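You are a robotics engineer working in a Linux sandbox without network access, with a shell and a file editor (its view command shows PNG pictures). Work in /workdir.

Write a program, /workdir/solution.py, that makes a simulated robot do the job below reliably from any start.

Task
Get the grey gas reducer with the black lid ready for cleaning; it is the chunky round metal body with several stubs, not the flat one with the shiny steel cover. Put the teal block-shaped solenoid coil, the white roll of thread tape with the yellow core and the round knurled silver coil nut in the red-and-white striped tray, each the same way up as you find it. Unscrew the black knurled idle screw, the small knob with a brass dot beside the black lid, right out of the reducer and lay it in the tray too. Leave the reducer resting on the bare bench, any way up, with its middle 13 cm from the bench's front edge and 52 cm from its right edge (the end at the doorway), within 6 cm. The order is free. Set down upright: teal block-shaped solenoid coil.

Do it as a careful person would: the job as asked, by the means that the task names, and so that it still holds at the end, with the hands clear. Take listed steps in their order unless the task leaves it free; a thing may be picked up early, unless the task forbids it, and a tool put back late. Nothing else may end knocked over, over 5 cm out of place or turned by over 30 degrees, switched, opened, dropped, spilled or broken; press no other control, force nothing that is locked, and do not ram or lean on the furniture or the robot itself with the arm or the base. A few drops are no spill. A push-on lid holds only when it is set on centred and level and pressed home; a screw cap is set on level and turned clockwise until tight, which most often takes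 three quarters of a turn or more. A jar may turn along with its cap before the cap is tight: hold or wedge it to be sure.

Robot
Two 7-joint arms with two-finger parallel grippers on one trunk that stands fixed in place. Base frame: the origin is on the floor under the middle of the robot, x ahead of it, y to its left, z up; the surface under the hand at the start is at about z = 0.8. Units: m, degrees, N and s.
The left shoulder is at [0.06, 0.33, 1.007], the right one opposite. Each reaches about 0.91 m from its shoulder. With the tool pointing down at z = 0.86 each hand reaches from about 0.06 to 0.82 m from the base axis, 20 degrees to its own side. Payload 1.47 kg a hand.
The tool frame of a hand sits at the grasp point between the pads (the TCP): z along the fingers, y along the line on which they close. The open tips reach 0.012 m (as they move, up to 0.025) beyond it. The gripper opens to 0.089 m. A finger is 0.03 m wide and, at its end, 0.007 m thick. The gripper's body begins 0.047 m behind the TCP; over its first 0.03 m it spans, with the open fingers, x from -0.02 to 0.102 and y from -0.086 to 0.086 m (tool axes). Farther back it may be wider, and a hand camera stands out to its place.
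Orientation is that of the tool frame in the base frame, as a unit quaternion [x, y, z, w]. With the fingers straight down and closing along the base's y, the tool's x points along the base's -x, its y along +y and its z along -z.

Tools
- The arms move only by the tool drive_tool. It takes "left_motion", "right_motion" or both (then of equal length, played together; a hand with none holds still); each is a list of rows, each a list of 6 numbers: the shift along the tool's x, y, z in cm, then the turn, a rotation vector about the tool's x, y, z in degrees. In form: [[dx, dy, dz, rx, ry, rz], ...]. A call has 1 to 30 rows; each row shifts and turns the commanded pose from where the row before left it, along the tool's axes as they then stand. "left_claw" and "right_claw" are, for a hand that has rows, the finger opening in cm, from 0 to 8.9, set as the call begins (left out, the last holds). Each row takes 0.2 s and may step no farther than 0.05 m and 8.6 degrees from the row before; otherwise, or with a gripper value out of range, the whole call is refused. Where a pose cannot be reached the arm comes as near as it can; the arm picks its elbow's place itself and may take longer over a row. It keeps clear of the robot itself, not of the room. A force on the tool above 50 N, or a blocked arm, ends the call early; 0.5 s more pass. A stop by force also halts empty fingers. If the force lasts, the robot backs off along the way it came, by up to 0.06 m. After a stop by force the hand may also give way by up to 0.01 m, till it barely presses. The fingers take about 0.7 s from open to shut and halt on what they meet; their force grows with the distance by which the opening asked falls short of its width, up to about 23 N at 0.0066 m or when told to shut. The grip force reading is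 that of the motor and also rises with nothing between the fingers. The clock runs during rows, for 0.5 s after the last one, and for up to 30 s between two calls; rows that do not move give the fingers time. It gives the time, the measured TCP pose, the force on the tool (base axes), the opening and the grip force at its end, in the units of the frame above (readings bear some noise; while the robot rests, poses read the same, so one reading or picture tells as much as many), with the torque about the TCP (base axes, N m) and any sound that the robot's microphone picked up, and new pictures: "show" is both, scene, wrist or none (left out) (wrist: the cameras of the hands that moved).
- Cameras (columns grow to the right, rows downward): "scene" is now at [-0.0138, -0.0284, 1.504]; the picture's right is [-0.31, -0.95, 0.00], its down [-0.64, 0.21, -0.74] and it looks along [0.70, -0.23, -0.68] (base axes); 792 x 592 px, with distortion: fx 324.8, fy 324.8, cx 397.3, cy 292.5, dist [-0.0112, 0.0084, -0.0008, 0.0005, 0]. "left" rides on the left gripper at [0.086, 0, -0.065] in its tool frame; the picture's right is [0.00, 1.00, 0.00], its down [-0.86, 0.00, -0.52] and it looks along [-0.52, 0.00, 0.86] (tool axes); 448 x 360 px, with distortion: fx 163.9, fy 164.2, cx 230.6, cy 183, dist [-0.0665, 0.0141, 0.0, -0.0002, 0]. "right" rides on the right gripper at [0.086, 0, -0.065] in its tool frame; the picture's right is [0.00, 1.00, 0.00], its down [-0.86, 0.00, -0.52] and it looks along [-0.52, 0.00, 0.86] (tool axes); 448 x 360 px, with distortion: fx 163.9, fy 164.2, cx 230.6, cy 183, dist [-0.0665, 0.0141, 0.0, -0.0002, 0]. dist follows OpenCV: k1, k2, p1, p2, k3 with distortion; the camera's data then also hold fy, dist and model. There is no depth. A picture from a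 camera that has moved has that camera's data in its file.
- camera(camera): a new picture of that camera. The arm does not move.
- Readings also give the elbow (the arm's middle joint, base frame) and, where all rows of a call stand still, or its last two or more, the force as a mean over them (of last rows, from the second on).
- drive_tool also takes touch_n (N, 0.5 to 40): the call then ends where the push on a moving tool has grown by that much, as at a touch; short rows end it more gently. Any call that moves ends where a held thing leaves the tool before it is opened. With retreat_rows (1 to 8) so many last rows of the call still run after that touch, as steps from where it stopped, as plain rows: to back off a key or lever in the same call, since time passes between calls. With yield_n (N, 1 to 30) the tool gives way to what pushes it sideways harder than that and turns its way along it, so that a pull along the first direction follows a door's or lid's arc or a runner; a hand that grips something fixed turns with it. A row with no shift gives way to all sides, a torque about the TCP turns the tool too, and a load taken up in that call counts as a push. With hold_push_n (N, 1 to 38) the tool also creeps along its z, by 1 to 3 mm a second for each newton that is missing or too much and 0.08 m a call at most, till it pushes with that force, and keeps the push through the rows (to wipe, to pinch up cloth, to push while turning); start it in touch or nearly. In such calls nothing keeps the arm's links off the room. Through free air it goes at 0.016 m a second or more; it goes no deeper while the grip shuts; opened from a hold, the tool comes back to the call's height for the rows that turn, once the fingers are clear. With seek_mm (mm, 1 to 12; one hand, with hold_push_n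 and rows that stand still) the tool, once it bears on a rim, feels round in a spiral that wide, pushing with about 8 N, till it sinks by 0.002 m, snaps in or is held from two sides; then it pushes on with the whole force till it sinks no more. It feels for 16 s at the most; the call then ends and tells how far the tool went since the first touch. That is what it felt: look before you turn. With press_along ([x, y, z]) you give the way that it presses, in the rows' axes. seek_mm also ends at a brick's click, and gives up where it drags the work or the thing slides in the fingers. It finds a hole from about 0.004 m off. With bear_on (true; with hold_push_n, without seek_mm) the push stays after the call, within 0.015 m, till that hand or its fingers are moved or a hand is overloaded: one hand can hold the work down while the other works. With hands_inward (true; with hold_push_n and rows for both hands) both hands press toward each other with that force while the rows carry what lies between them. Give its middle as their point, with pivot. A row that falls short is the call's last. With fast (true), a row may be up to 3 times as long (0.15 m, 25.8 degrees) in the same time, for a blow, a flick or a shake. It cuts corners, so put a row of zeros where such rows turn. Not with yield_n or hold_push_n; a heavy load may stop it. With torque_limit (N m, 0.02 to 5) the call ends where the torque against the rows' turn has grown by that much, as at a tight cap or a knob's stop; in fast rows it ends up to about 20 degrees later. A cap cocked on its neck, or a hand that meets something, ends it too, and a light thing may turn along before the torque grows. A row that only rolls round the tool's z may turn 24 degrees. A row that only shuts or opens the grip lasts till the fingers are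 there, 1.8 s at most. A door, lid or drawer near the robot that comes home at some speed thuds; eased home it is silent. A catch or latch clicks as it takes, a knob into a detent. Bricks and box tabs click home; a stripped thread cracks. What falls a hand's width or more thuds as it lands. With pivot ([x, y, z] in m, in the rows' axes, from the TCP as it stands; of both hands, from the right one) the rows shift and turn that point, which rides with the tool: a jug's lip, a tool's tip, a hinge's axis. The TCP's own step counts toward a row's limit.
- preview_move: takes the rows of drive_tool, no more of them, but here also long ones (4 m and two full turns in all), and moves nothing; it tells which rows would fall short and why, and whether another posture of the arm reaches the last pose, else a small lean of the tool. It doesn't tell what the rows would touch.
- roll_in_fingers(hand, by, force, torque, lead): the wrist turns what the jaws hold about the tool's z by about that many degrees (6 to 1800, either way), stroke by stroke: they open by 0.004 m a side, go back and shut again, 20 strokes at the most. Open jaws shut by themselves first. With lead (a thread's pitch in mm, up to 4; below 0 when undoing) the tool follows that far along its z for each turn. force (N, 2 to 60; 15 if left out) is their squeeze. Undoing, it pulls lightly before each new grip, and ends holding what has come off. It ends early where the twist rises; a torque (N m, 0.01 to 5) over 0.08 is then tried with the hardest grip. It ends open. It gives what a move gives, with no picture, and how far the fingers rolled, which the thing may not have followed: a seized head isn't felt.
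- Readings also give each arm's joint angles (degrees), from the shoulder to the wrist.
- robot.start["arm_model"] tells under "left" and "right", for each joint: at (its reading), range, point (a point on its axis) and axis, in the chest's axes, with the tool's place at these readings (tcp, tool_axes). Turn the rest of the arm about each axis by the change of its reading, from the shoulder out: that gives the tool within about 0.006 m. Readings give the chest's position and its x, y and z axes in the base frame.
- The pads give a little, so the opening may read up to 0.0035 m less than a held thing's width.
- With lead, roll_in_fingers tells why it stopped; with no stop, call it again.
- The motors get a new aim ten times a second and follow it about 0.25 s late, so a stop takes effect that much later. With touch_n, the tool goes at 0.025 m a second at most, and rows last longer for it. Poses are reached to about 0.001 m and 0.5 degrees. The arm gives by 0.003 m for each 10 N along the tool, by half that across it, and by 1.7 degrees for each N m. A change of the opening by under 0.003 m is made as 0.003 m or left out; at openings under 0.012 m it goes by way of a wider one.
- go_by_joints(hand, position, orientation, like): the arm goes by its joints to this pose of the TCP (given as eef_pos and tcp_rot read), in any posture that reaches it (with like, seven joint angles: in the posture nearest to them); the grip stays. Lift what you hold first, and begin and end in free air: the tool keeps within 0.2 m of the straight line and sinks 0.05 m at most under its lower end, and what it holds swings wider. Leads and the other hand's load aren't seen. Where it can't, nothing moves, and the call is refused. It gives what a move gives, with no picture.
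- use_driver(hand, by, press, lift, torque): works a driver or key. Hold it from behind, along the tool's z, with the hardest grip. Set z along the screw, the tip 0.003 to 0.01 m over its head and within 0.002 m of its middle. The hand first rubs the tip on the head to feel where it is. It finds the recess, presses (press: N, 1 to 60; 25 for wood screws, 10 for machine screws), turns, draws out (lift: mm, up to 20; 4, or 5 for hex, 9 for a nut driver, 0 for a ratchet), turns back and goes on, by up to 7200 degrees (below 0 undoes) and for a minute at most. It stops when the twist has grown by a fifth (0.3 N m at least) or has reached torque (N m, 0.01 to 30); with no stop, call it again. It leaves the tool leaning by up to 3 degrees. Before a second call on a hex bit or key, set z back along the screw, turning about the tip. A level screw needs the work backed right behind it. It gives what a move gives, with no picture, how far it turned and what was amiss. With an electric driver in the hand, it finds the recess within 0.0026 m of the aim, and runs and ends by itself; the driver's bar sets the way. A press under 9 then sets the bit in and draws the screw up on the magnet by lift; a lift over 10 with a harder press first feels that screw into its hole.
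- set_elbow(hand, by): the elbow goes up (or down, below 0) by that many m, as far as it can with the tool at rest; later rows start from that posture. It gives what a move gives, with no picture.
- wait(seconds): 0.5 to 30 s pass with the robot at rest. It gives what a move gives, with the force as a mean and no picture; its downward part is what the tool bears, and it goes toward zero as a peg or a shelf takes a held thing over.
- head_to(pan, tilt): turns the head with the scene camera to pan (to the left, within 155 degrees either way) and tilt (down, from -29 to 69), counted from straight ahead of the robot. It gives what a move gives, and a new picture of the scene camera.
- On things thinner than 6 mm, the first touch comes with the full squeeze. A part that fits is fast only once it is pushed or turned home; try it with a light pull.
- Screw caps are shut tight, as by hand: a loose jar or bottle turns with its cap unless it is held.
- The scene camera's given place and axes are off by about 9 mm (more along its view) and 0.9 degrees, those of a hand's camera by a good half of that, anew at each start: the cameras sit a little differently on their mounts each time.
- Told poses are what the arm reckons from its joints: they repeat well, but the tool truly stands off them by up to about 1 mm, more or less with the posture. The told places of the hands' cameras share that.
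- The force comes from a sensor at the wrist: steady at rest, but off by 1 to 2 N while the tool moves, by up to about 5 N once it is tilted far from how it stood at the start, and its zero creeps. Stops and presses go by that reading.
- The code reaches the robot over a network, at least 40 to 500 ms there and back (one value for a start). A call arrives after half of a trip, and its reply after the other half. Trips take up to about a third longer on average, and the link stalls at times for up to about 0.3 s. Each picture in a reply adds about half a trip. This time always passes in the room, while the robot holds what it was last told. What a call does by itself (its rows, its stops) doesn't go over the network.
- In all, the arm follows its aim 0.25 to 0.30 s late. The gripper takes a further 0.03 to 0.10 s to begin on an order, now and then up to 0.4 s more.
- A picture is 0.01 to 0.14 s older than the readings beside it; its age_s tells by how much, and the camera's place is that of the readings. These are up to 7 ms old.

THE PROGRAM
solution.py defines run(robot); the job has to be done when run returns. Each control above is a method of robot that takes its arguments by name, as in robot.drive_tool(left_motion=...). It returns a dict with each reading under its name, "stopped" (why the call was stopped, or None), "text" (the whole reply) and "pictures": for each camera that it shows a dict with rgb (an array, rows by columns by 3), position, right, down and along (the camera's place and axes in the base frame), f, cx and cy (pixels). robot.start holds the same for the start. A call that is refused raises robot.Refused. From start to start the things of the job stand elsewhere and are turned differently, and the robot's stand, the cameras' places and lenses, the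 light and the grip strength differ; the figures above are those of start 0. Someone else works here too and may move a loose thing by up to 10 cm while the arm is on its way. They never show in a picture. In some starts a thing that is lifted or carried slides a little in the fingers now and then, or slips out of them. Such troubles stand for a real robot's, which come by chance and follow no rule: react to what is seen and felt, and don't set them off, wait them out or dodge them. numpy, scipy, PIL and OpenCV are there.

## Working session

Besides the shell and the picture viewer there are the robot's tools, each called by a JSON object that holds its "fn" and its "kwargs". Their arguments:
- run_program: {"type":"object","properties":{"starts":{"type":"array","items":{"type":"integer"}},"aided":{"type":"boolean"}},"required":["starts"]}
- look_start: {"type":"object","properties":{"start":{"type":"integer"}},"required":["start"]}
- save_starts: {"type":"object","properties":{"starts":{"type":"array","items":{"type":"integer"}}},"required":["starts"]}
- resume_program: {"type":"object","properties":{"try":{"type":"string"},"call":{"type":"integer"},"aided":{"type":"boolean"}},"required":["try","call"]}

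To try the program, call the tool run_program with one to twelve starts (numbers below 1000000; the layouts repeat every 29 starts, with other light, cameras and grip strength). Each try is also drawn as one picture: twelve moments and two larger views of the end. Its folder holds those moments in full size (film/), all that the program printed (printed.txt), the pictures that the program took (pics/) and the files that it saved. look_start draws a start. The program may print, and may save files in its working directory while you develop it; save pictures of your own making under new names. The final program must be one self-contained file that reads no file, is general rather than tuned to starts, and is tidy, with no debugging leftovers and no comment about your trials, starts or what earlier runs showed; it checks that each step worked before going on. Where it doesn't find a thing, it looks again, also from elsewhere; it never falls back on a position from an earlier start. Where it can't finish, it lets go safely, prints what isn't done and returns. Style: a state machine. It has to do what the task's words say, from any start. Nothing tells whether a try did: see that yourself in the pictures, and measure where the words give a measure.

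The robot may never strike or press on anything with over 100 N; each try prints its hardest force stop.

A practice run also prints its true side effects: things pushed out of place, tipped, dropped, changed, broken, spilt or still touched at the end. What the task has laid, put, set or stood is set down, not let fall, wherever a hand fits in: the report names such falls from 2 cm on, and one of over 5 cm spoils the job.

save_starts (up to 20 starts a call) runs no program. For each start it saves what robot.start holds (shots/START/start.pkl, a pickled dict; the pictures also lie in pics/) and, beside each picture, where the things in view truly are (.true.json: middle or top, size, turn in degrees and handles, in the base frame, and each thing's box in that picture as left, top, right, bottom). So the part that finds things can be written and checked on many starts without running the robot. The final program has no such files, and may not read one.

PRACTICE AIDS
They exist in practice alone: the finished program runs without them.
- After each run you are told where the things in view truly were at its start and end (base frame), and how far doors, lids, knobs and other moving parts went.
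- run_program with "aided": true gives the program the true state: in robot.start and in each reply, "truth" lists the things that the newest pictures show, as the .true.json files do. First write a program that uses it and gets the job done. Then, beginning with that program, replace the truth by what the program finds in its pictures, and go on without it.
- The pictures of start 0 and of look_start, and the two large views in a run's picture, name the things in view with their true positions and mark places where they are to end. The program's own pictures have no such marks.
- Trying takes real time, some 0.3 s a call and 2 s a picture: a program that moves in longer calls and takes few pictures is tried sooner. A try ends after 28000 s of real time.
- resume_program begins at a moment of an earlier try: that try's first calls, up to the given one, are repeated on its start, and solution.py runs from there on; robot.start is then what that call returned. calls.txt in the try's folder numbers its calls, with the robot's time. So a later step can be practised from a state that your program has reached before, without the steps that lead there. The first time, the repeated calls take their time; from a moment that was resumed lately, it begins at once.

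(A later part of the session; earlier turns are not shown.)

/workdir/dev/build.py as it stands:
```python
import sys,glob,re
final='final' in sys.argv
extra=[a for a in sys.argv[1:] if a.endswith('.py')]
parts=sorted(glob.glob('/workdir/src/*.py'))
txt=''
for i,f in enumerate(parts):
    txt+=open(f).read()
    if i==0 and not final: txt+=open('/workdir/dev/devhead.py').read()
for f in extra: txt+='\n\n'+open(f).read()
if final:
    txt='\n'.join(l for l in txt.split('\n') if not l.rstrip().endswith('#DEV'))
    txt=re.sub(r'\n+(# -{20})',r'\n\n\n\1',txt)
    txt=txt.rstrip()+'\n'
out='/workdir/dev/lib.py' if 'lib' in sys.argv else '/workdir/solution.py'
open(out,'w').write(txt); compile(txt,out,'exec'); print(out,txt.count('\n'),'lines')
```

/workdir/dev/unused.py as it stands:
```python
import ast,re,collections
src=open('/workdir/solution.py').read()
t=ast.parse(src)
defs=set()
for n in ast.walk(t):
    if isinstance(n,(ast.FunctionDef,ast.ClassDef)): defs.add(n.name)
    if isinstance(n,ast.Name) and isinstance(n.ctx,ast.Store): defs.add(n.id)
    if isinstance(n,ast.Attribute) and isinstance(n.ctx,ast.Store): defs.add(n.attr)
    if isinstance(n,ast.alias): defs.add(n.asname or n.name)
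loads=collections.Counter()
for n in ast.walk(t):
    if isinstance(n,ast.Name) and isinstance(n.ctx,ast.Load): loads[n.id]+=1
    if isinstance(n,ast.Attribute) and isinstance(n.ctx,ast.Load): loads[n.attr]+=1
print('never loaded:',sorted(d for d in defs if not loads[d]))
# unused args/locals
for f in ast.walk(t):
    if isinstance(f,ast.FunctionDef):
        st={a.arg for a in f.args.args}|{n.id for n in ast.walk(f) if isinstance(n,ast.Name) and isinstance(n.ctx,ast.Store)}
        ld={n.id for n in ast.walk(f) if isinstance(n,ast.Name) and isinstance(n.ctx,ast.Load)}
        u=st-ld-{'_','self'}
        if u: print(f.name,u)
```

```bash
cd /workdir; for r in runs/063_start*; do echo "== $r"; grep -E "INJECT|SETBACK|POSTPONE|plan |early|missed|BAD|SOUND" $r/log.txt | cut -c1-130; done; python3 dev/build.py
```

```text
== runs/063_start200
  21.8    plan right [0.631 0.145 0.832] heading 30 lean 15 w 0.055 open 0.075  
  77.2    plan right [ 0.65  -0.005  0.853] heading -37 lean 30 w 0.036 open 0.056  
  98.8    INJECT 0 -1 16 24
 110.9 SETBACK injected drop
 129.7    plan right [ 0.549 -0.057  0.847] heading 103 lean 15 w 0.036 open 0.056  
== runs/063_start201
  28.2    plan right [0.569 0.124 0.83 ] heading 31 lean 0 w 0.055 open 0.075  
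  83.6    plan right [ 0.599 -0.056  0.853] heading -36 lean 30 w 0.036 open 0.056  
 102.7    INJECT 1 -1 14 24
 114.8 SETBACK injected drop
 136.8    saw coil 4 views 0.69/73 BAD err [ 0.3 -0.9 -4.9] yaw -23.4 tilt 86/87 rival 0.22/23 at [ 0.637 -0.193  0.828]
 136.8    plan right [ 0.53  -0.136  0.835] heading -57 lean 25 w 0.036 open 0.056  
 158.5    saw coil 1 views 0.59/20 BAD err [ 1.3 -2.5 -3.6] yaw 167.1 tilt 85/87 
== runs/063_start202
  26.9    plan right [0.583 0.115 0.829] heading 124 lean 0 w 0.055 open 0.075  
  84.5    plan right [ 0.6   -0.057  0.853] heading -35 lean 30 w 0.036 open 0.056  
 106.9    INJECT 1 -1 21 24
 118.0 SETBACK injected drop
 137.6    missed coil 4 views rival 0.41/43 at [ 0.435 -0.158  0.823] truth [0.434, -0.156, 0.829]
 161.3    saw coil 4 views 0.49/52 BAD err [-0.7 -1.7 -6.1] yaw 177.2 tilt 84/90 rival 0.17/58 at [ 0.441 -0.19   0.82 ]
 161.3    plan right [ 0.426 -0.159  0.86 ] heading 15 lean 0 w 0.041 open 0.061 bench loose
 191.1    saw coil 1 views 0.34/11 BAD err [-0.1 -1.7 -4.3] yaw 24.9 tilt 90/90 
 192.3    missed coil 1 views rival 0.31/10 at [ 0.433 -0.158  0.825] truth [0.434, -0.156, 0.829]
 208.9    missed coil 4 views rival 0.45/47 at [ 0.435 -0.158  0.822] truth [0.434, -0.156, 0.829]
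 231.7    saw coil 4 views 0.51/54 BAD err [ 0.3 -1.1 -5.3] yaw 144.9 tilt 89/90 rival 0.18/62 at [ 0.439 -0.185  0.82 ]
 231.7    plan right [ 0.436 -0.165  0.86 ] heading 105 lean 0 w 0.038 open 0.058 bench loose
 254.7    saw coil 1 views 0.38/13 BAD err [ 0.1 -2.2 -4.2] yaw 93.6 tilt 88/90 
 255.9    saw coil 1 views 0.38/13 BAD err [-0.2 -2.1 -4.2] yaw 92.4 tilt 88/90 
 278.1    plan right [0.436 0.064 0.831] heading -75 lean 28 w 0.036 open 0.056  
 286.9    saw coil 1 views 0.52/17 BAD err [ 1.  -3.  -4.3] yaw 95.9 tilt 88/90 
 288.1    saw coil 1 views 0.50/17 BAD err [ 1.  -3.3 -4.3] yaw 95.6 tilt 88/90 
 416.4    missed tape 4 views  truth [0.403, -0.088, 0.812]
== runs/063_start203
  22.6    plan right [0.568 0.11  0.829] heading 146 lean 0 w 0.055 open 0.075  
  80.0    plan right [ 0.598 -0.004  0.852] heading -36 lean 30 w 0.036 open 0.056  
 101.5    INJECT 1 -1 17 24
 112.5 SETBACK injected drop
 131.9    saw coil 4 views 0.63/67 BAD err [-1.2  0.3 -4.6] yaw 121.6 tilt 92/90 rival 0.24/25 at [ 0.639 -0.146  0.825]
 131.9    plan right [ 0.509 -0.105  0.832] heading -59 lean 39 w 0.036 open 0.056  
 150.3    saw coil 1 views 0.47/16 BAD err [ 2.5 -3.1 -3.2] yaw 85.7 tilt 89/90 
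 151.5    saw coil 1 views 0.46/15 BAD err [ 1.  -3.1 -3.2] yaw 89.7 tilt 89/90 
== runs/063_start204
  27.7    plan right [0.623 0.138 0.833] heading 43 lean 15 w 0.055 open 0.075  
  86.5    plan right [ 0.65  -0.004  0.854] heading -37 lean 30 w 0.036 open 0.056  
 112.5    INJECT 0 -1 22 24
 126.4 SETBACK injected drop
== runs/063_start205
  25.1    plan right [0.565 0.03  0.83 ] heading 150 lean 0 w 0.055 open 0.075  
  83.3    plan right [ 0.599 -0.056  0.853] heading -36 lean 30 w 0.036 open 0.056  
 105.9    INJECT 1 -1 15 24
 117.8 SETBACK injected drop
 137.2    saw coil 4 views 0.64/67 BAD err [-0.  -0.6 -4.6] yaw 120.9 tilt 91/90 rival 0.20/21 at [ 0.633 -0.199  0.827]
 137.2    plan right [ 0.523 -0.145  0.831] heading -61 lean 37 w 0.036 open 0.056  
 154.9    saw coil 1 views 0.53/18 BAD err [ 2.8 -2.1 -3.2] yaw 111.6 tilt 87/90 
 156.5    saw coil 1 views 0.49/17 BAD err [ 1.7 -4.5 -3.2] yaw 114.4 tilt 87/90 
== runs/063_start206
  23.0    plan right [0.619 0.066 0.829] heading 145 lean 0 w 0.055 open 0.075  
  77.6    plan right [ 0.648 -0.056  0.853] heading -36 lean 30 w 0.036 open 0.056  
 100.4    INJECT 1 -1 21 24
 111.5 SETBACK injected drop
 130.5    missed coil 4 views rival 0.45/47 at [ 0.48  -0.167  0.824] truth [0.481, -0.165, 0.829]
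 155.2    saw coil 4 views 0.52/55 BAD err [-1.2 -0.8 -5.8] yaw 111.8 tilt 86/90 rival 0.26/26 at [ 0.675 -0.237  0.829]
 155.2    saw coil 4 views 0.49/116 BAD err [-1.4 -0.5 -4.5] yaw 11.0 tilt 90/90 
 155.2    plan right [ 0.48  -0.165  0.86 ] heading 15 lean 0 w 0.039 open 0.059 bench loose
 183.8    saw coil 1 views 0.37/12 BAD err [-1.4 -1.5 -4.5] yaw 13.5 tilt 90/90 
 185.0    saw coil 1 views 0.36/12 BAD err [-1.6 -1.2 -4.5] yaw 13.5 tilt 90/90 
 207.8    saw coil 1 views 0.51/17 BAD err [-0.7 -1.  -4.6] yaw 13.0 tilt 90/90 
 207.8    plan right [0.487 0.063 0.831] heading -73 lean 30 w 0.036 open 0.056  
 213.7    saw coil 1 views 0.54/18 BAD err [-0.9 -3.  -4.6] yaw 12.7 tilt 90/90 
 214.9    saw coil 1 views 0.53/18 BAD err [-1.1 -1.5 -4.6] yaw 12.2 tilt 90/90 
 338.7    missed tape 4 views rival 0.07/16 at [ 0.466 -0.123  0.813] truth [0.45, -0.085, 0.812]
== runs/063_start207
  24.5    plan right [0.567 0.085 0.83 ] heading 130 lean 0 w 0.055 open 0.075  
  81.8    plan right [ 0.598 -0.056  0.854] heading -36 lean 30 w 0.036 open 0.056  
 104.1    INJECT 1 -1 17 24
 117.2 SETBACK injected drop
 137.4    saw coil 4 views 0.69/73 BAD err [-5.9 -3.8 -0.8] yaw 24.4 tilt 88/87 rival 0.17/48 at [ 0.385 -0.073  0.818]
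 137.4    saw coil 4 views 0.68/204 BAD err [-5.6 -3.2  0.2] yaw 25.5 tilt 86/87 
 137.4    plan right [ 0.538 -0.129  0.835] heading -63 lean 19 w 0.051 open 0.071  
 155.9    saw coil 1 views 0.58/19 BAD err [-5.6 -4.9  0.3] yaw 25.5 tilt 86/87 
 157.2    saw coil 1 views 0.58/20 BAD err [-6.  -4.4  0.3] yaw 25.0 tilt 86/87 
 163.5 SETBACK no way was found to carry the coil
 187.1    saw coil 4 views 0.69/73 BAD err [-6.4 -3.3 -0.6] yaw -155.3 tilt 95/87 rival 0.19/59 at [ 0.419 -0.175  0.824]
 187.1    saw coil 4 views 0.73/227 BAD err [-6.1 -3.   0.2] yaw 26.5 tilt 86/87 
 187.1    plan right [ 0.537 -0.127  0.836] heading -61 lean 37 w 0.051 open 0.071  
 205.5    saw coil 1 views 0.61/20 BAD err [-4.5 -3.9  0.3] yaw 16.7 tilt 86/87 
 207.0    saw coil 1 views 0.58/20 BAD err [-6.1 -6.   0.3] yaw 24.8 tilt 86/87 
== runs/063_start208
  22.5    plan right [0.572 0.047 0.829] heading 122 lean 0 w 0.055 open 0.075  
  79.2    plan right [ 0.6   -0.107  0.852] heading -35 lean 30 w 0.036 open 0.056  
 101.5    INJECT 0 1 21 24
 112.8 SETBACK injected drop
== runs/063_start209
  22.6    plan right [0.524 0.076 0.83 ] heading 30 lean 0 w 0.055 open 0.075  
  73.7    plan right [ 0.549 -0.105  0.853] heading -36 lean 30 w 0.036 open 0.056  
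  91.7    INJECT 0 1 21 24
 103.6 SETBACK injected drop
== runs/063_start210
  24.7    plan right [0.57  0.121 0.83 ] heading 29 lean 0 w 0.055 open 0.075  
  77.5    plan right [ 0.599 -0.056  0.853] heading -36 lean 30 w 0.036 open 0.056  
  95.8    INJECT 1 -1 16 24
 107.2 SETBACK injected drop
 127.4    saw coil 4 views 0.66/70 BAD err [-4.9 -4.1 -1. ] yaw 121.9 tilt 84/85 rival 0.22/24 at [ 0.64  -0.197  0.821]
 127.4    saw coil 4 views 0.64/186 BAD err [-4.7 -3.7 -0.7] yaw 35.4 tilt 83/85 
 127.4    plan right [ 0.547 -0.117  0.836] heading -52 lean 34 w 0.051 open 0.071  
 144.8    saw coil 1 views 0.59/20 BAD err [-2.7 -5.8  0.2] yaw 26.6 tilt 83/85 
 146.3    saw coil 1 views 0.59/20 BAD err [-3.4 -8.1  0.2] yaw 32.9 tilt 83/85 
== runs/063_start211
  23.4    plan right [0.564 0.059 0.829] heading 152 lean 0 w 0.055 open 0.075  
  78.2    plan right [ 0.6   -0.056  0.853] heading -37 lean 30 w 0.036 open 0.056  
 100.1    INJECT 1 -1 17 24
 111.2 SETBACK injected drop
 131.0    saw coil 4 views 0.67/71 BAD err [-0.6 -0.5 -6. ] yaw 98.0 tilt 93/90 rival 0.19/67 at [ 0.487 -0.166  0.816]
 131.0    plan right [ 0.496 -0.141  0.856] heading 0 lean 0 w 0.042 open 0.062 bench loose
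 158.3    saw coil 1 views 0.55/19 BAD err [ 1.8  0.9 -4. ] yaw -14.4 tilt 91/90 
 182.3    plan right [0.431 0.065 0.831] heading -90 lean 21 w 0.036 open 0.056  
 187.7    saw coil 1 views 0.59/20 BAD err [-1.  -2.8 -4. ] yaw -16.4 tilt 91/90 
 188.9    saw coil 1 views 0.56/19 BAD err [-0.6 -2.9 -4. ] yaw -16.7 tilt 91/90 
/workdir/solution.py 1715 lines
```

{"fn": "run_program", "kwargs": {"starts": [122,216,217,218,219,220,221,222,223,224,225,226], "aided": true}}

```text
start 122: the program ran to its end; ended at 664 s after 352 calls; force stops 0; side effects: none; picture: runs/064_start122/film.png
truly, at the start (base frame, m): teal solenoid coil middle [0.545, -0.102, 0.825], turned -125.0 degrees; striped card tray top [0.36, -0.17, 0.802], turned -90.0 degrees; thread tape spool middle [0.524, 0.076, 0.813], turned 95.0 degrees; knurled coil nut middle [0.605, -0.16, 0.811], turned -90.0 degrees; black-lidded gas reducer middle [0.683, -0.018, 0.857], turned 168.0 degrees; bench front strip top [0.36, 0.18, 0.8], turned -90.0 degrees; black knurled idle screw middle [0.607, -0.031, 0.912], turned 168.0 degrees; striped card tray middle [0.36, -0.17, 0.81], turned -90.0 degrees; hex key middle [0.525, -0.231, 0.807], turned -88.0 degrees; green screwdriver middle [0.562, -0.316, 0.817], turned -107.0 degrees
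truly, at the end (base frame, m): teal solenoid coil middle [0.365, -0.22, 0.824], turned -180.0 degrees; striped card tray top [0.36, -0.17, 0.802], turned -90.0 degrees; thread tape spool middle [0.365, -0.17, 0.812], turned 75.0 degrees; knurled coil nut middle [0.351, -0.113, 0.81], turned -103.0 degrees; black-lidded gas reducer middle [0.362, 0.07, 0.852], turned -176.0 degrees; bench front strip top [0.36, 0.18, 0.8], turned -90.0 degrees; cotton waste wad middle [0.572, 0.658, 0.82]; probe rod middle [0.734, 0.675, 0.806], slid to -0.0 (shut -0.085, open 0.0); blue jar lid middle [0.705, -0.412, 0.813], turned -90.0 degrees
truly, parts that move: probe rod slides from -85 (shut) to 0 (open) mm: -0 at the start, -0 to -0 on the way, -0 at the end; pliers jaw turns from 0 (shut) to 32 (open) degrees: 0 at the start, 0 to 0 on the way, 0 at the end

start 216: the program ran to its end; ended at 666 s after 344 calls; force stops 0; side effects: none; picture: runs/064_start216/film.png
truly, at the start (base frame, m): teal solenoid coil middle [0.645, -0.052, 0.825], turned -125.0 degrees; striped card tray top [0.46, -0.12, 0.802], turned -90.0 degrees; thread tape spool middle [0.625, 0.119, 0.813], turned -147.0 degrees; knurled coil nut middle [0.705, -0.11, 0.811], turned -90.0 degrees; black-lidded gas reducer middle [0.783, 0.032, 0.857], turned 168.0 degrees; bench front strip top [0.46, 0.23, 0.8], turned -90.0 degrees; striped card tray middle [0.46, -0.12, 0.81], turned -90.0 degrees; hex key middle [0.625, -0.181, 0.807], turned -88.0 degrees; black knurled idle screw middle [0.707, 0.019, 0.912], turned 168.0 degrees
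truly, at the end (base frame, m): teal solenoid coil middle [0.463, -0.165, 0.824], turned -180.0 degrees; striped card tray top [0.46, -0.12, 0.802], turned -90.0 degrees; thread tape spool middle [0.463, -0.118, 0.812], turned -13.0 degrees; knurled coil nut middle [0.449, -0.062, 0.81], turned -92.0 degrees; black-lidded gas reducer middle [0.463, 0.121, 0.852], turned -177.0 degrees; bench front strip top [0.46, 0.23, 0.8], turned -90.0 degrees; cotton waste wad middle [0.672, 0.708, 0.82]
truly, parts that move: pliers jaw turns from 0 (shut) to 32 (open) degrees: 0 at the start, 0 to 0 on the way, 0 at the end

start 217: the program ran to its end; ended at 712 s after 345 calls; force stops 0; side effects: none; picture: runs/064_start217/film.png
truly, at the start (base frame, m): teal solenoid coil middle [0.595, -0.052, 0.825], turned -125.0 degrees; striped card tray top [0.41, -0.12, 0.802], turned -90.0 degrees; thread tape spool middle [0.581, 0.056, 0.813], turned -87.0 degrees; knurled coil nut middle [0.655, -0.11, 0.811], turned -90.0 degrees; black-lidded gas reducer middle [0.733, 0.032, 0.857], turned 168.0 degrees; bench front strip top [0.41, 0.23, 0.8], turned -90.0 degrees; striped card tray middle [0.41, -0.12, 0.81], turned -90.0 degrees; black knurled idle screw middle [0.657, 0.019, 0.912], turned 168.0 degrees; hex key middle [0.575, -0.181, 0.807], turned -88.0 degrees; green screwdriver middle [0.612, -0.266, 0.817], turned -107.0 degrees
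truly, at the end (base frame, m): teal solenoid coil middle [0.412, -0.171, 0.824], turned -180.0 degrees; striped card tray top [0.41, -0.12, 0.802], turned -90.0 degrees; thread tape spool middle [0.411, -0.119, 0.812], turned -70.0 degrees; knurled coil nut middle [0.398, -0.064, 0.81], turned -104.0 degrees; black-lidded gas reducer middle [0.409, 0.119, 0.852], turned -177.0 degrees; bench front strip top [0.41, 0.23, 0.8], turned -90.0 degrees; cotton waste wad middle [0.622, 0.708, 0.82]
truly, parts that move: pliers jaw turns from 0 (shut) to 32 (open) degrees: 0 at the start, 0 to 0 on the way, 0 at the end

start 218: the program ran to its end; ended at 694 s after 377 calls; force stops 0; side effects: none; picture: runs/064_start218/film.png
truly, at the start (base frame, m): teal solenoid coil middle [0.645, -0.052, 0.825], turned -125.0 degrees; striped card tray top [0.46, -0.12, 0.802], turned -90.0 degrees; thread tape spool middle [0.63, 0.095, 0.813], turned -179.0 degrees; knurled coil nut middle [0.705, -0.11, 0.811], turned -90.0 degrees; black-lidded gas reducer middle [0.783, 0.032, 0.857], turned 168.0 degrees; bench front strip top [0.46, 0.23, 0.8], turned -90.0 degrees; striped card tray middle [0.46, -0.12, 0.81], turned -90.0 degrees; hex key middle [0.625, -0.181, 0.807], turned -88.0 degrees; black knurled idle screw middle [0.707, 0.019, 0.912], turned 168.0 degrees; green screwdriver middle [0.662, -0.266, 0.817], turned -107.0 degrees
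truly, at the end (base frame, m): teal solenoid coil middle [0.46, -0.17, 0.824], turned -89.0 degrees; striped card tray top [0.46, -0.12, 0.802], turned -90.0 degrees; thread tape spool middle [0.462, -0.119, 0.812], turned -175.0 degrees; knurled coil nut middle [0.446, -0.065, 0.81], turned -89.0 degrees; black-lidded gas reducer middle [0.46, 0.121, 0.852], turned -177.0 degrees; bench front strip top [0.46, 0.23, 0.8], turned -90.0 degrees; cotton waste wad middle [0.672, 0.708, 0.82]
truly, parts that move: pliers jaw turns from 0 (shut) to 32 (open) degrees: 0 at the start, 0 to 0 on the way, 0 at the end

start 219: the program ran to its end; ended at 782 s after 365 calls; force stops 0; side effects: none; picture: runs/064_start219/film.png
truly, at the start (base frame, m): teal solenoid coil middle [0.595, -0.052, 0.825], turned -125.0 degrees; striped card tray top [0.41, -0.12, 0.802], turned -90.0 degrees; thread tape spool middle [0.572, 0.047, 0.813], turned 176.0 degrees; knurled coil nut middle [0.655, -0.11, 0.811], turned -90.0 degrees; black-lidded gas reducer middle [0.733, 0.032, 0.857], turned 168.0 degrees; bench front strip top [0.41, 0.23, 0.8], turned -90.0 degrees; striped card tray middle [0.41, -0.12, 0.81], turned -90.0 degrees; hex key middle [0.575, -0.181, 0.807], turned -88.0 degrees; black knurled idle screw middle [0.657, 0.019, 0.912], turned 168.0 degrees; green screwdriver middle [0.612, -0.266, 0.817], turned -107.0 degrees
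truly, at the end (base frame, m): teal solenoid coil middle [0.412, -0.165, 0.824], turned 179.0 degrees; striped card tray top [0.41, -0.12, 0.802], turned -90.0 degrees; thread tape spool middle [0.413, -0.117, 0.812], turned -171.0 degrees; knurled coil nut middle [0.398, -0.066, 0.81], turned -92.0 degrees; black-lidded gas reducer middle [0.413, 0.122, 0.852], turned -177.0 degrees; bench front strip top [0.41, 0.23, 0.8], turned -90.0 degrees; cotton waste wad middle [0.622, 0.708, 0.82]
truly, parts that move: pliers jaw turns from 0 (shut) to 32 (open) degrees: 0 at the start, 0 to 0 on the way, 0 at the end

start 220: the program ran to its end; ended at 648 s after 340 calls; force stops 0; side effects: none; picture: runs/064_start220/film.png
truly, at the start (base frame, m): teal solenoid coil middle [0.595, -0.002, 0.825], turned -125.0 degrees; striped card tray top [0.41, -0.07, 0.802], turned -90.0 degrees; thread tape spool middle [0.572, 0.121, 0.813], turned 12.0 degrees; knurled coil nut middle [0.655, -0.06, 0.811], turned -90.0 degrees; black-lidded gas reducer middle [0.733, 0.082, 0.857], turned 168.0 degrees; bench front strip top [0.41, 0.28, 0.8], turned -90.0 degrees; black knurled idle screw middle [0.657, 0.069, 0.912], turned 168.0 degrees; striped card tray middle [0.41, -0.07, 0.81], turned -90.0 degrees; hex key middle [0.575, -0.131, 0.807], turned -88.0 degrees; green screwdriver middle [0.612, -0.216, 0.817], turned -107.0 degrees
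truly, at the end (base frame, m): teal solenoid coil middle [0.413, -0.115, 0.824], turned 180.0 degrees; striped card tray top [0.41, -0.07, 0.802], turned -90.0 degrees; thread tape spool middle [0.413, -0.068, 0.812], turned 41.0 degrees; knurled coil nut middle [0.399, -0.012, 0.81], turned -104.0 degrees; black-lidded gas reducer middle [0.414, 0.174, 0.852], turned -178.0 degrees; bench front strip top [0.41, 0.28, 0.8], turned -90.0 degrees; cotton waste wad middle [0.622, 0.758, 0.82]; floral cloth middle [0.718, 0.428, 0.804], its own corners [[0.534, 0.634, 0.801], [0.549, 0.22, 0.801], [0.893, 0.22, 0.801], [0.877, 0.644, 0.801]], 84% lying open
truly, parts that move: pliers jaw turns from 0 (shut) to 32 (open) degrees: 0 at the start, 0 to 0 on the way, 0 at the end

start 221: the program ran to its end; ended at 745 s after 384 calls; force stops 0; side effects: none; picture: runs/064_start221/film.png
truly, at the start (base frame, m): teal solenoid coil middle [0.545, -0.052, 0.825], turned -125.0 degrees; striped card tray top [0.36, -0.12, 0.802], turned -90.0 degrees; thread tape spool middle [0.529, 0.044, 0.813], turned -4.0 degrees; knurled coil nut middle [0.605, -0.11, 0.811], turned -90.0 degrees; black-lidded gas reducer middle [0.683, 0.032, 0.857], turned 168.0 degrees; bench front strip top [0.36, 0.23, 0.8], turned -90.0 degrees; black knurled idle screw middle [0.607, 0.019, 0.912], turned 168.0 degrees; striped card tray middle [0.36, -0.12, 0.81], turned -90.0 degrees; hex key middle [0.525, -0.181, 0.807], turned -88.0 degrees; green screwdriver middle [0.562, -0.266, 0.817], turned -107.0 degrees
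truly, at the end (base frame, m): teal solenoid coil middle [0.364, -0.168, 0.824], turned -180.0 degrees; striped card tray top [0.36, -0.12, 0.802], turned -90.0 degrees; thread tape spool middle [0.364, -0.119, 0.812], turned -3.0 degrees; knurled coil nut middle [0.349, -0.062, 0.81], turned -104.0 degrees; black-lidded gas reducer middle [0.363, 0.122, 0.852], turned -177.0 degrees; bench front strip top [0.36, 0.23, 0.8], turned -90.0 degrees; cotton waste wad middle [0.572, 0.708, 0.82]; floral cloth middle [0.668, 0.378, 0.804], its own corners [[0.484, 0.584, 0.801], [0.499, 0.17, 0.801], [0.843, 0.17, 0.801], [0.827, 0.594, 0.801]], 84% lying open; probe rod middle [0.734, 0.725, 0.806], slid to -0.0 (shut -0.085, open 0.0)
truly, parts that move: probe rod slides from -85 (shut) to 0 (open) mm: -0 at the start, -0 to -0 on the way, -0 at the end; pliers jaw turns from 0 (shut) to 32 (open) degrees: 0 at the start, 0 to 0 on the way, 0 at the end

start 222: the program ran to its end; ended at 678 s after 359 calls; force stops 0; side effects: none; picture: runs/064_start222/film.png
truly, at the start (base frame, m): teal solenoid coil middle [0.595, -0.052, 0.825], turned -125.0 degrees; striped card tray top [0.41, -0.12, 0.802], turned -90.0 degrees; thread tape spool middle [0.569, 0.07, 0.813], turned -73.0 degrees; knurled coil nut middle [0.655, -0.11, 0.811], turned -90.0 degrees; black-lidded gas reducer middle [0.733, 0.032, 0.857], turned 168.0 degrees; bench front strip top [0.41, 0.23, 0.8], turned -90.0 degrees; striped card tray middle [0.41, -0.12, 0.81], turned -90.0 degrees; black knurled idle screw middle [0.657, 0.019, 0.912], turned 168.0 degrees; hex key middle [0.575, -0.181, 0.807], turned -88.0 degrees
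truly, at the end (base frame, m): teal solenoid coil middle [0.414, -0.164, 0.824], turned -180.0 degrees; striped card tray top [0.41, -0.12, 0.802], turned -90.0 degrees; thread tape spool middle [0.414, -0.118, 0.812], turned 17.0 degrees; knurled coil nut middle [0.399, -0.063, 0.81], turned -90.0 degrees; black-lidded gas reducer middle [0.413, 0.123, 0.852], turned -178.0 degrees; bench front strip top [0.41, 0.23, 0.8], turned -90.0 degrees; cotton waste wad middle [0.622, 0.708, 0.82]
truly, parts that move: pliers jaw turns from 0 (shut) to 32 (open) degrees: 0 at the start, 0 to 0 on the way, 0 at the end

start 223: the program ran to its end; ended at 675 s after 359 calls; force stops 0; side effects: none; picture: runs/064_start223/film.png
truly, at the start (base frame, m): teal solenoid coil middle [0.595, -0.002, 0.825], turned -125.0 degrees; striped card tray top [0.41, -0.07, 0.802], turned -90.0 degrees; thread tape spool middle [0.579, 0.087, 0.813], turned 108.0 degrees; knurled coil nut middle [0.655, -0.06, 0.811], turned -90.0 degrees; black-lidded gas reducer middle [0.733, 0.082, 0.857], turned 168.0 degrees; bench front strip top [0.41, 0.28, 0.8], turned -90.0 degrees; striped card tray middle [0.41, -0.07, 0.81], turned -90.0 degrees; black knurled idle screw middle [0.657, 0.069, 0.912], turned 168.0 degrees; hex key middle [0.575, -0.131, 0.807], turned -88.0 degrees
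truly, at the end (base frame, m): teal solenoid coil middle [0.413, -0.114, 0.824], turned -180.0 degrees; striped card tray top [0.41, -0.07, 0.802], turned -90.0 degrees; thread tape spool middle [0.413, -0.068, 0.812], turned -127.0 degrees; knurled coil nut middle [0.4, -0.013, 0.81], turned -90.0 degrees; black-lidded gas reducer middle [0.411, 0.17, 0.852], turned -177.0 degrees; bench front strip top [0.41, 0.28, 0.8], turned -90.0 degrees; cotton waste wad middle [0.622, 0.758, 0.82]; floral cloth middle [0.718, 0.428, 0.804], its own corners [[0.534, 0.634, 0.801], [0.549, 0.22, 0.801], [0.893, 0.22, 0.801], [0.877, 0.644, 0.801]], 84% lying open
truly, parts that move: pliers jaw turns from 0 (shut) to 32 (open) degrees: 0 at the start, 0 to 0 on the way, 0 at the end

start 224: the program ran to its end; ended at 717 s after 355 calls; force stops 0; side effects: none; picture: runs/064_start224/film.png
truly, at the start (base frame, m): teal solenoid coil middle [0.545, -0.052, 0.825], turned -125.0 degrees; striped card tray top [0.36, -0.12, 0.802], turned -90.0 degrees; thread tape spool middle [0.521, 0.037, 0.813], turned 155.0 degrees; knurled coil nut middle [0.605, -0.11, 0.811], turned -90.0 degrees; black-lidded gas reducer middle [0.683, 0.032, 0.857], turned 168.0 degrees; bench front strip top [0.36, 0.23, 0.8], turned -90.0 degrees; striped card tray middle [0.36, -0.12, 0.81], turned -90.0 degrees; black knurled idle screw middle [0.607, 0.019, 0.912], turned 168.0 degrees; hex key middle [0.525, -0.181, 0.807], turned -88.0 degrees; green screwdriver middle [0.562, -0.266, 0.817], turned -107.0 degrees; 19 mm spanner middle [0.655, -0.238, 0.809], turned -87.0 degrees
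truly, at the end (base frame, m): teal solenoid coil middle [0.364, -0.179, 0.824], turned 0.0 degrees; striped card tray top [0.36, -0.12, 0.802], turned -90.0 degrees; thread tape spool middle [0.363, -0.117, 0.812], turned -178.0 degrees; knurled coil nut middle [0.345, -0.067, 0.81], turned -180.0 degrees; black-lidded gas reducer middle [0.364, 0.121, 0.852], turned -178.0 degrees; bench front strip top [0.36, 0.23, 0.8], turned -90.0 degrees; cotton waste wad middle [0.572, 0.708, 0.82]; floral cloth middle [0.668, 0.378, 0.804], its own corners [[0.484, 0.584, 0.801], [0.499, 0.17, 0.801], [0.843, 0.17, 0.801], [0.827, 0.594, 0.801]], 84% lying open; probe rod middle [0.734, 0.725, 0.806], slid to -0.0 (shut -0.085, open 0.0)
truly, parts that move: probe rod slides from -85 (shut) to 0 (open) mm: -0 at the start, -0 to -0 on the way, -0 at the end; pliers jaw turns from 0 (shut) to 32 (open) degrees: 0 at the start, 0 to 0 on the way, 0 at the end

start 225: the program ran to its end; ended at 623 s after 344 calls; force stops 0; side effects: none; picture: runs/064_start225/film.png
truly, at the start (base frame, m): teal solenoid coil middle [0.595, -0.102, 0.825], turned -125.0 degrees; striped card tray top [0.41, -0.17, 0.802], turned -90.0 degrees; thread tape spool middle [0.575, -0.031, 0.813], turned 177.0 degrees; knurled coil nut middle [0.655, -0.16, 0.811], turned -90.0 degrees; black-lidded gas reducer middle [0.733, -0.018, 0.857], turned 168.0 degrees; bench front strip top [0.41, 0.18, 0.8], turned -90.0 degrees; black knurled idle screw middle [0.657, -0.031, 0.912], turned 168.0 degrees; striped card tray middle [0.41, -0.17, 0.81], turned -90.0 degrees; hex key middle [0.575, -0.231, 0.807], turned -88.0 degrees
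truly, at the end (base frame, m): teal solenoid coil middle [0.413, -0.214, 0.824], turned -180.0 degrees; striped card tray top [0.41, -0.17, 0.802], turned -90.0 degrees; thread tape spool middle [0.413, -0.168, 0.812], turned -167.0 degrees; knurled coil nut middle [0.4, -0.112, 0.81], turned -104.0 degrees; black-lidded gas reducer middle [0.413, 0.07, 0.852], turned -178.0 degrees; bench front strip top [0.41, 0.18, 0.8], turned -90.0 degrees; cotton waste wad middle [0.622, 0.658, 0.82]
truly, parts that move: pliers jaw turns from 0 (shut) to 32 (open) degrees: 0 at the start, 0 to 0 on the way, 0 at the end

start 226: the program ran to its end; ended at 625 s after 343 calls; force stops 0; side effects: none; picture: runs/064_start226/film.png
truly, at the start (base frame, m): teal solenoid coil middle [0.595, -0.002, 0.825], turned -125.0 degrees; striped card tray top [0.41, -0.07, 0.802], turned -90.0 degrees; thread tape spool middle [0.568, 0.103, 0.813], turned 108.0 degrees; knurled coil nut middle [0.655, -0.06, 0.811], turned -90.0 degrees; black-lidded gas reducer middle [0.733, 0.083, 0.857], turned 168.0 degrees; bench front strip top [0.41, 0.28, 0.8], turned -90.0 degrees; striped card tray middle [0.41, -0.07, 0.81], turned -90.0 degrees; black knurled idle screw middle [0.657, 0.07, 0.912], turned 168.0 degrees; hex key middle [0.575, -0.131, 0.807], turned -88.0 degrees; green screwdriver middle [0.612, -0.216, 0.817], turned -107.0 degrees
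truly, at the end (base frame, m): teal solenoid coil middle [0.412, -0.119, 0.824], turned -180.0 degrees; striped card tray top [0.41, -0.07, 0.802], turned -90.0 degrees; thread tape spool middle [0.413, -0.068, 0.812], turned 126.0 degrees; knurled coil nut middle [0.398, -0.012, 0.81], turned -104.0 degrees; black-lidded gas reducer middle [0.413, 0.173, 0.852], turned -177.0 degrees; bench front strip top [0.41, 0.28, 0.8], turned -90.0 degrees; cotton waste wad middle [0.622, 0.758, 0.82]; floral cloth middle [0.718, 0.428, 0.804], its own corners [[0.534, 0.634, 0.801], [0.549, 0.22, 0.801], [0.893, 0.22, 0.801], [0.877, 0.644, 0.801]], 84% lying open
truly, parts that move: pliers jaw turns from 0 (shut) to 32 (open) degrees: 0 at the start, 0 to 0 on the way, 0 at the end
```

```bash
cd /workdir && cp -r src old/src_064 && python3 dev/build.py final && wc -l solution.py && awk 'length>120' solution.py | wc -l && python3 dev/unused.py && grep -E "SETBACK|POSTPONE|early" runs/064_start*/log.txt | head -40
```

```text
/workdir/solution.py 1583 lines
1583 solution.py
0
never loaded: ['_', '__init__', 'approach_part', 'approach_screw', 'carry', 'choose', 'finish', 'grip_reducer', 'inspect', 'pick_part', 'set_down', 'survey', 'unscrew']
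runs/064_start122/log.txt: 146.0 SETBACK the fingers met something on their way to the screw
runs/064_start218/log.txt: 122.6 SETBACK the fingers did not close on the coil
runs/064_start219/log.txt: 641.9 SETBACK stopped in row 3 (right hand): the held thing left the tool; the commanded pose is now the measured one
runs/064_start221/log.txt: 104.8 SETBACK stopped in row 6 (right hand): the held thing left the tool; the commanded pose is now the measured one
runs/064_start221/log.txt: 623.0 SETBACK the reducer has slipped out
runs/064_start224/log.txt:  94.6    POSTPONE tape
runs/064_start224/log.txt: 587.8    POSTPONE tape
```

```bash
cd /workdir && grep -n -B25 -A25 "SETBACK" runs/064_start122/log.txt | cut -c1-220
```

```text
33-  94.6    ~ coil [0.545, -0.102, 0.825] -125.0 0 -> [0.365, -0.22, 0.858] -180.0 0
34-  94.6    shows 0.69 of 36
35-  94.6 SET_DOWN coil
36-  98.2    ~ coil [0.365, -0.22, 0.858] -180.0 0 -> [0.365, -0.22, 0.824] -180.0 0
37-  98.2    down True [ 0.5 -0.3  1. ] [-0.2 -0.1  0.3] 0.0359
38- 101.7    saw coil 1 views 0.57/55 err [ 0.5  0.2 -0.1] yaw 2.1 tilt 0/0 
39- 101.7 CHOOSE coil
40- 101.7 APPROACH_PART nut
41- 101.7    plan right [ 0.607 -0.162  0.832] heading -75 lean 0 w 0.021 open 0.041  
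42- 105.8    saw nut 1 views 0.70/42 err [ 1.1 -1.8  0.1] yaw 0.0 tilt 0/0 
43- 105.8 PICK_PART nut
44- 107.3    saw nut 1 views 0.71/42 err [ 1.  -1.2  0.1] yaw 0.0 tilt 0/0 
45- 112.5    width 0.0212 [-0.09  0.06 -0.11]
46- 112.5 CARRY nut
47- 112.5    carry  foot 0.832 heading -90 slot [58. 14.  8.]
48- 117.5    ~ nut [0.606, -0.16, 0.812] -89.0 0 -> [0.35, -0.113, 0.84] -104.0 1
49- 117.5    shows 0.67 of 44
50- 117.5 SET_DOWN nut
51- 120.8    ~ nut [0.35, -0.113, 0.84] -104.0 1 -> [0.351, -0.113, 0.81] -104.0 0
52- 120.8    down True [ 0.7  0.  -0.5] [ 0.1 -0.2  0. ] 0.0212
53- 124.3    saw nut 1 views 0.63/32 err [ 1.3  0.3 -0.1] yaw 0.0 tilt 0/0 
54- 124.3 CHOOSE nut
55- 124.3 APPROACH_SCREW screw
56- 138.8    saw reducer 3 views 0.70/152 err [ 1.7 -0.7  0.1] yaw 0.4 tilt 61/61 
57- 142.9    shows 0.70 of 24
58: 146.0 SETBACK the fingers met something on their way to the screw
59- 146.0 RECOVER screw
60- 146.0    recover [ 0.6023 -0.0606  0.927 ] 0.0315 [-1.7 -1.  -0.1] stopped in row 11 (right hand): the force on the tool changed by as much as was asked; the commanded pose now lies on the row's line, as far along as
61- 149.6 CHOOSE screw
62- 149.6 SEARCH screw
63- 157.6    saw reducer 3 views 0.66/151 err [ 2.4 -0.9  0.4] yaw 0.3 tilt 61/61 rival 0.40/43 at [0.795 0.086 0.862]
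64- 157.6 CHOOSE screw
65- 157.6 APPROACH_SCREW screw
66- 171.1    saw reducer 3 views 0.69/149 err [ 1.5 -1.1 -0.1] yaw 0.4 tilt 61/61 
67- 178.0 UNSCREW screw
68- 180.5    stroke 0 0.0189 [-0.1  0.3 -0.4] 60.1 err [ 1.5 -1.1 -0.1] yaw 0.4 tilt 61/61 [0.607, -0.031, 0.912]
69- 221.8    stroke 8 0.0189 [-0.1  0.1  0.3] 60.2 err [ 2.5 -2.1 -0.1] yaw 0.4 tilt 61/61 [0.606, -0.031, 0.912]
70- 263.9    stroke 16 0.0189 [0.5 0.1 0.4] 60.4 err [ 2.5 -2.1 -0.1] yaw 1.4 tilt 61/61 [0.605, -0.032, 0.913]
71- 305.6    stroke 24 0.0185 [0.7 0.  0.6] 60.4 err [ 2.5 -2.1 -0.1] yaw 1.4 tilt 61/61 [0.605, -0.033, 0.914]
72- 347.8    stroke 32 0.0189 [ 0.8 -0.1 -0.1] 60.4 err [ 3.5 -2.1 -1.1] yaw 0.4 tilt 61/61 [0.604, -0.034, 0.915]
73- 389.9    stroke 40 0.0185 [ 0.8 -0.5  0.1] 60.1 err [ 3.5 -1.1 -1.1] yaw 0.4 tilt 61/61 [0.604, -0.037, 0.916]
74- 432.5    stroke 48 0.0185 [-0.1 -0.1 -0.9] 60.2 err [ 3.5 -1.1 -1.1] yaw 0.4 tilt 61/61 [0.603, -0.038, 0.916]
75- 474.7    stroke 56 0.0189 [ 0.2 -0.5  0.2] 60.1 BAD err [ 4.5 -1.1 -1.1] yaw -0.6 tilt 61/61 [0.603, -0.04, 0.917]
76- 484.6 APPROACH_SCREW screw
77- 492.4    saw reducer 3 views 0.69/149 err [ 1.7 -1.6 -0.2] yaw 0.2 tilt 60/61 
78- 499.3 UNSCREW screw
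79- 501.1    stroke 0 0.0185 [ 0.8 -0.4 -0.2] 59.8 err [ 1.7 -1.6 -1.2] yaw 0.2 tilt 60/61 [0.603, -0.04, 0.917]
80- 523.6    pull 63 0.15 [0.6 0.8 1.9] 0.0189 61
81- 531.9    pull 64 0.15 [1.3 1.2 1.5] 0.0185 61
82- 533.6    pull 64 0.3 [-0.9  1.8  3.8] 0.0185 61
83- 541.4    pull 65 0.15 [0.7 0.1 0.2] 0.0185 61
```

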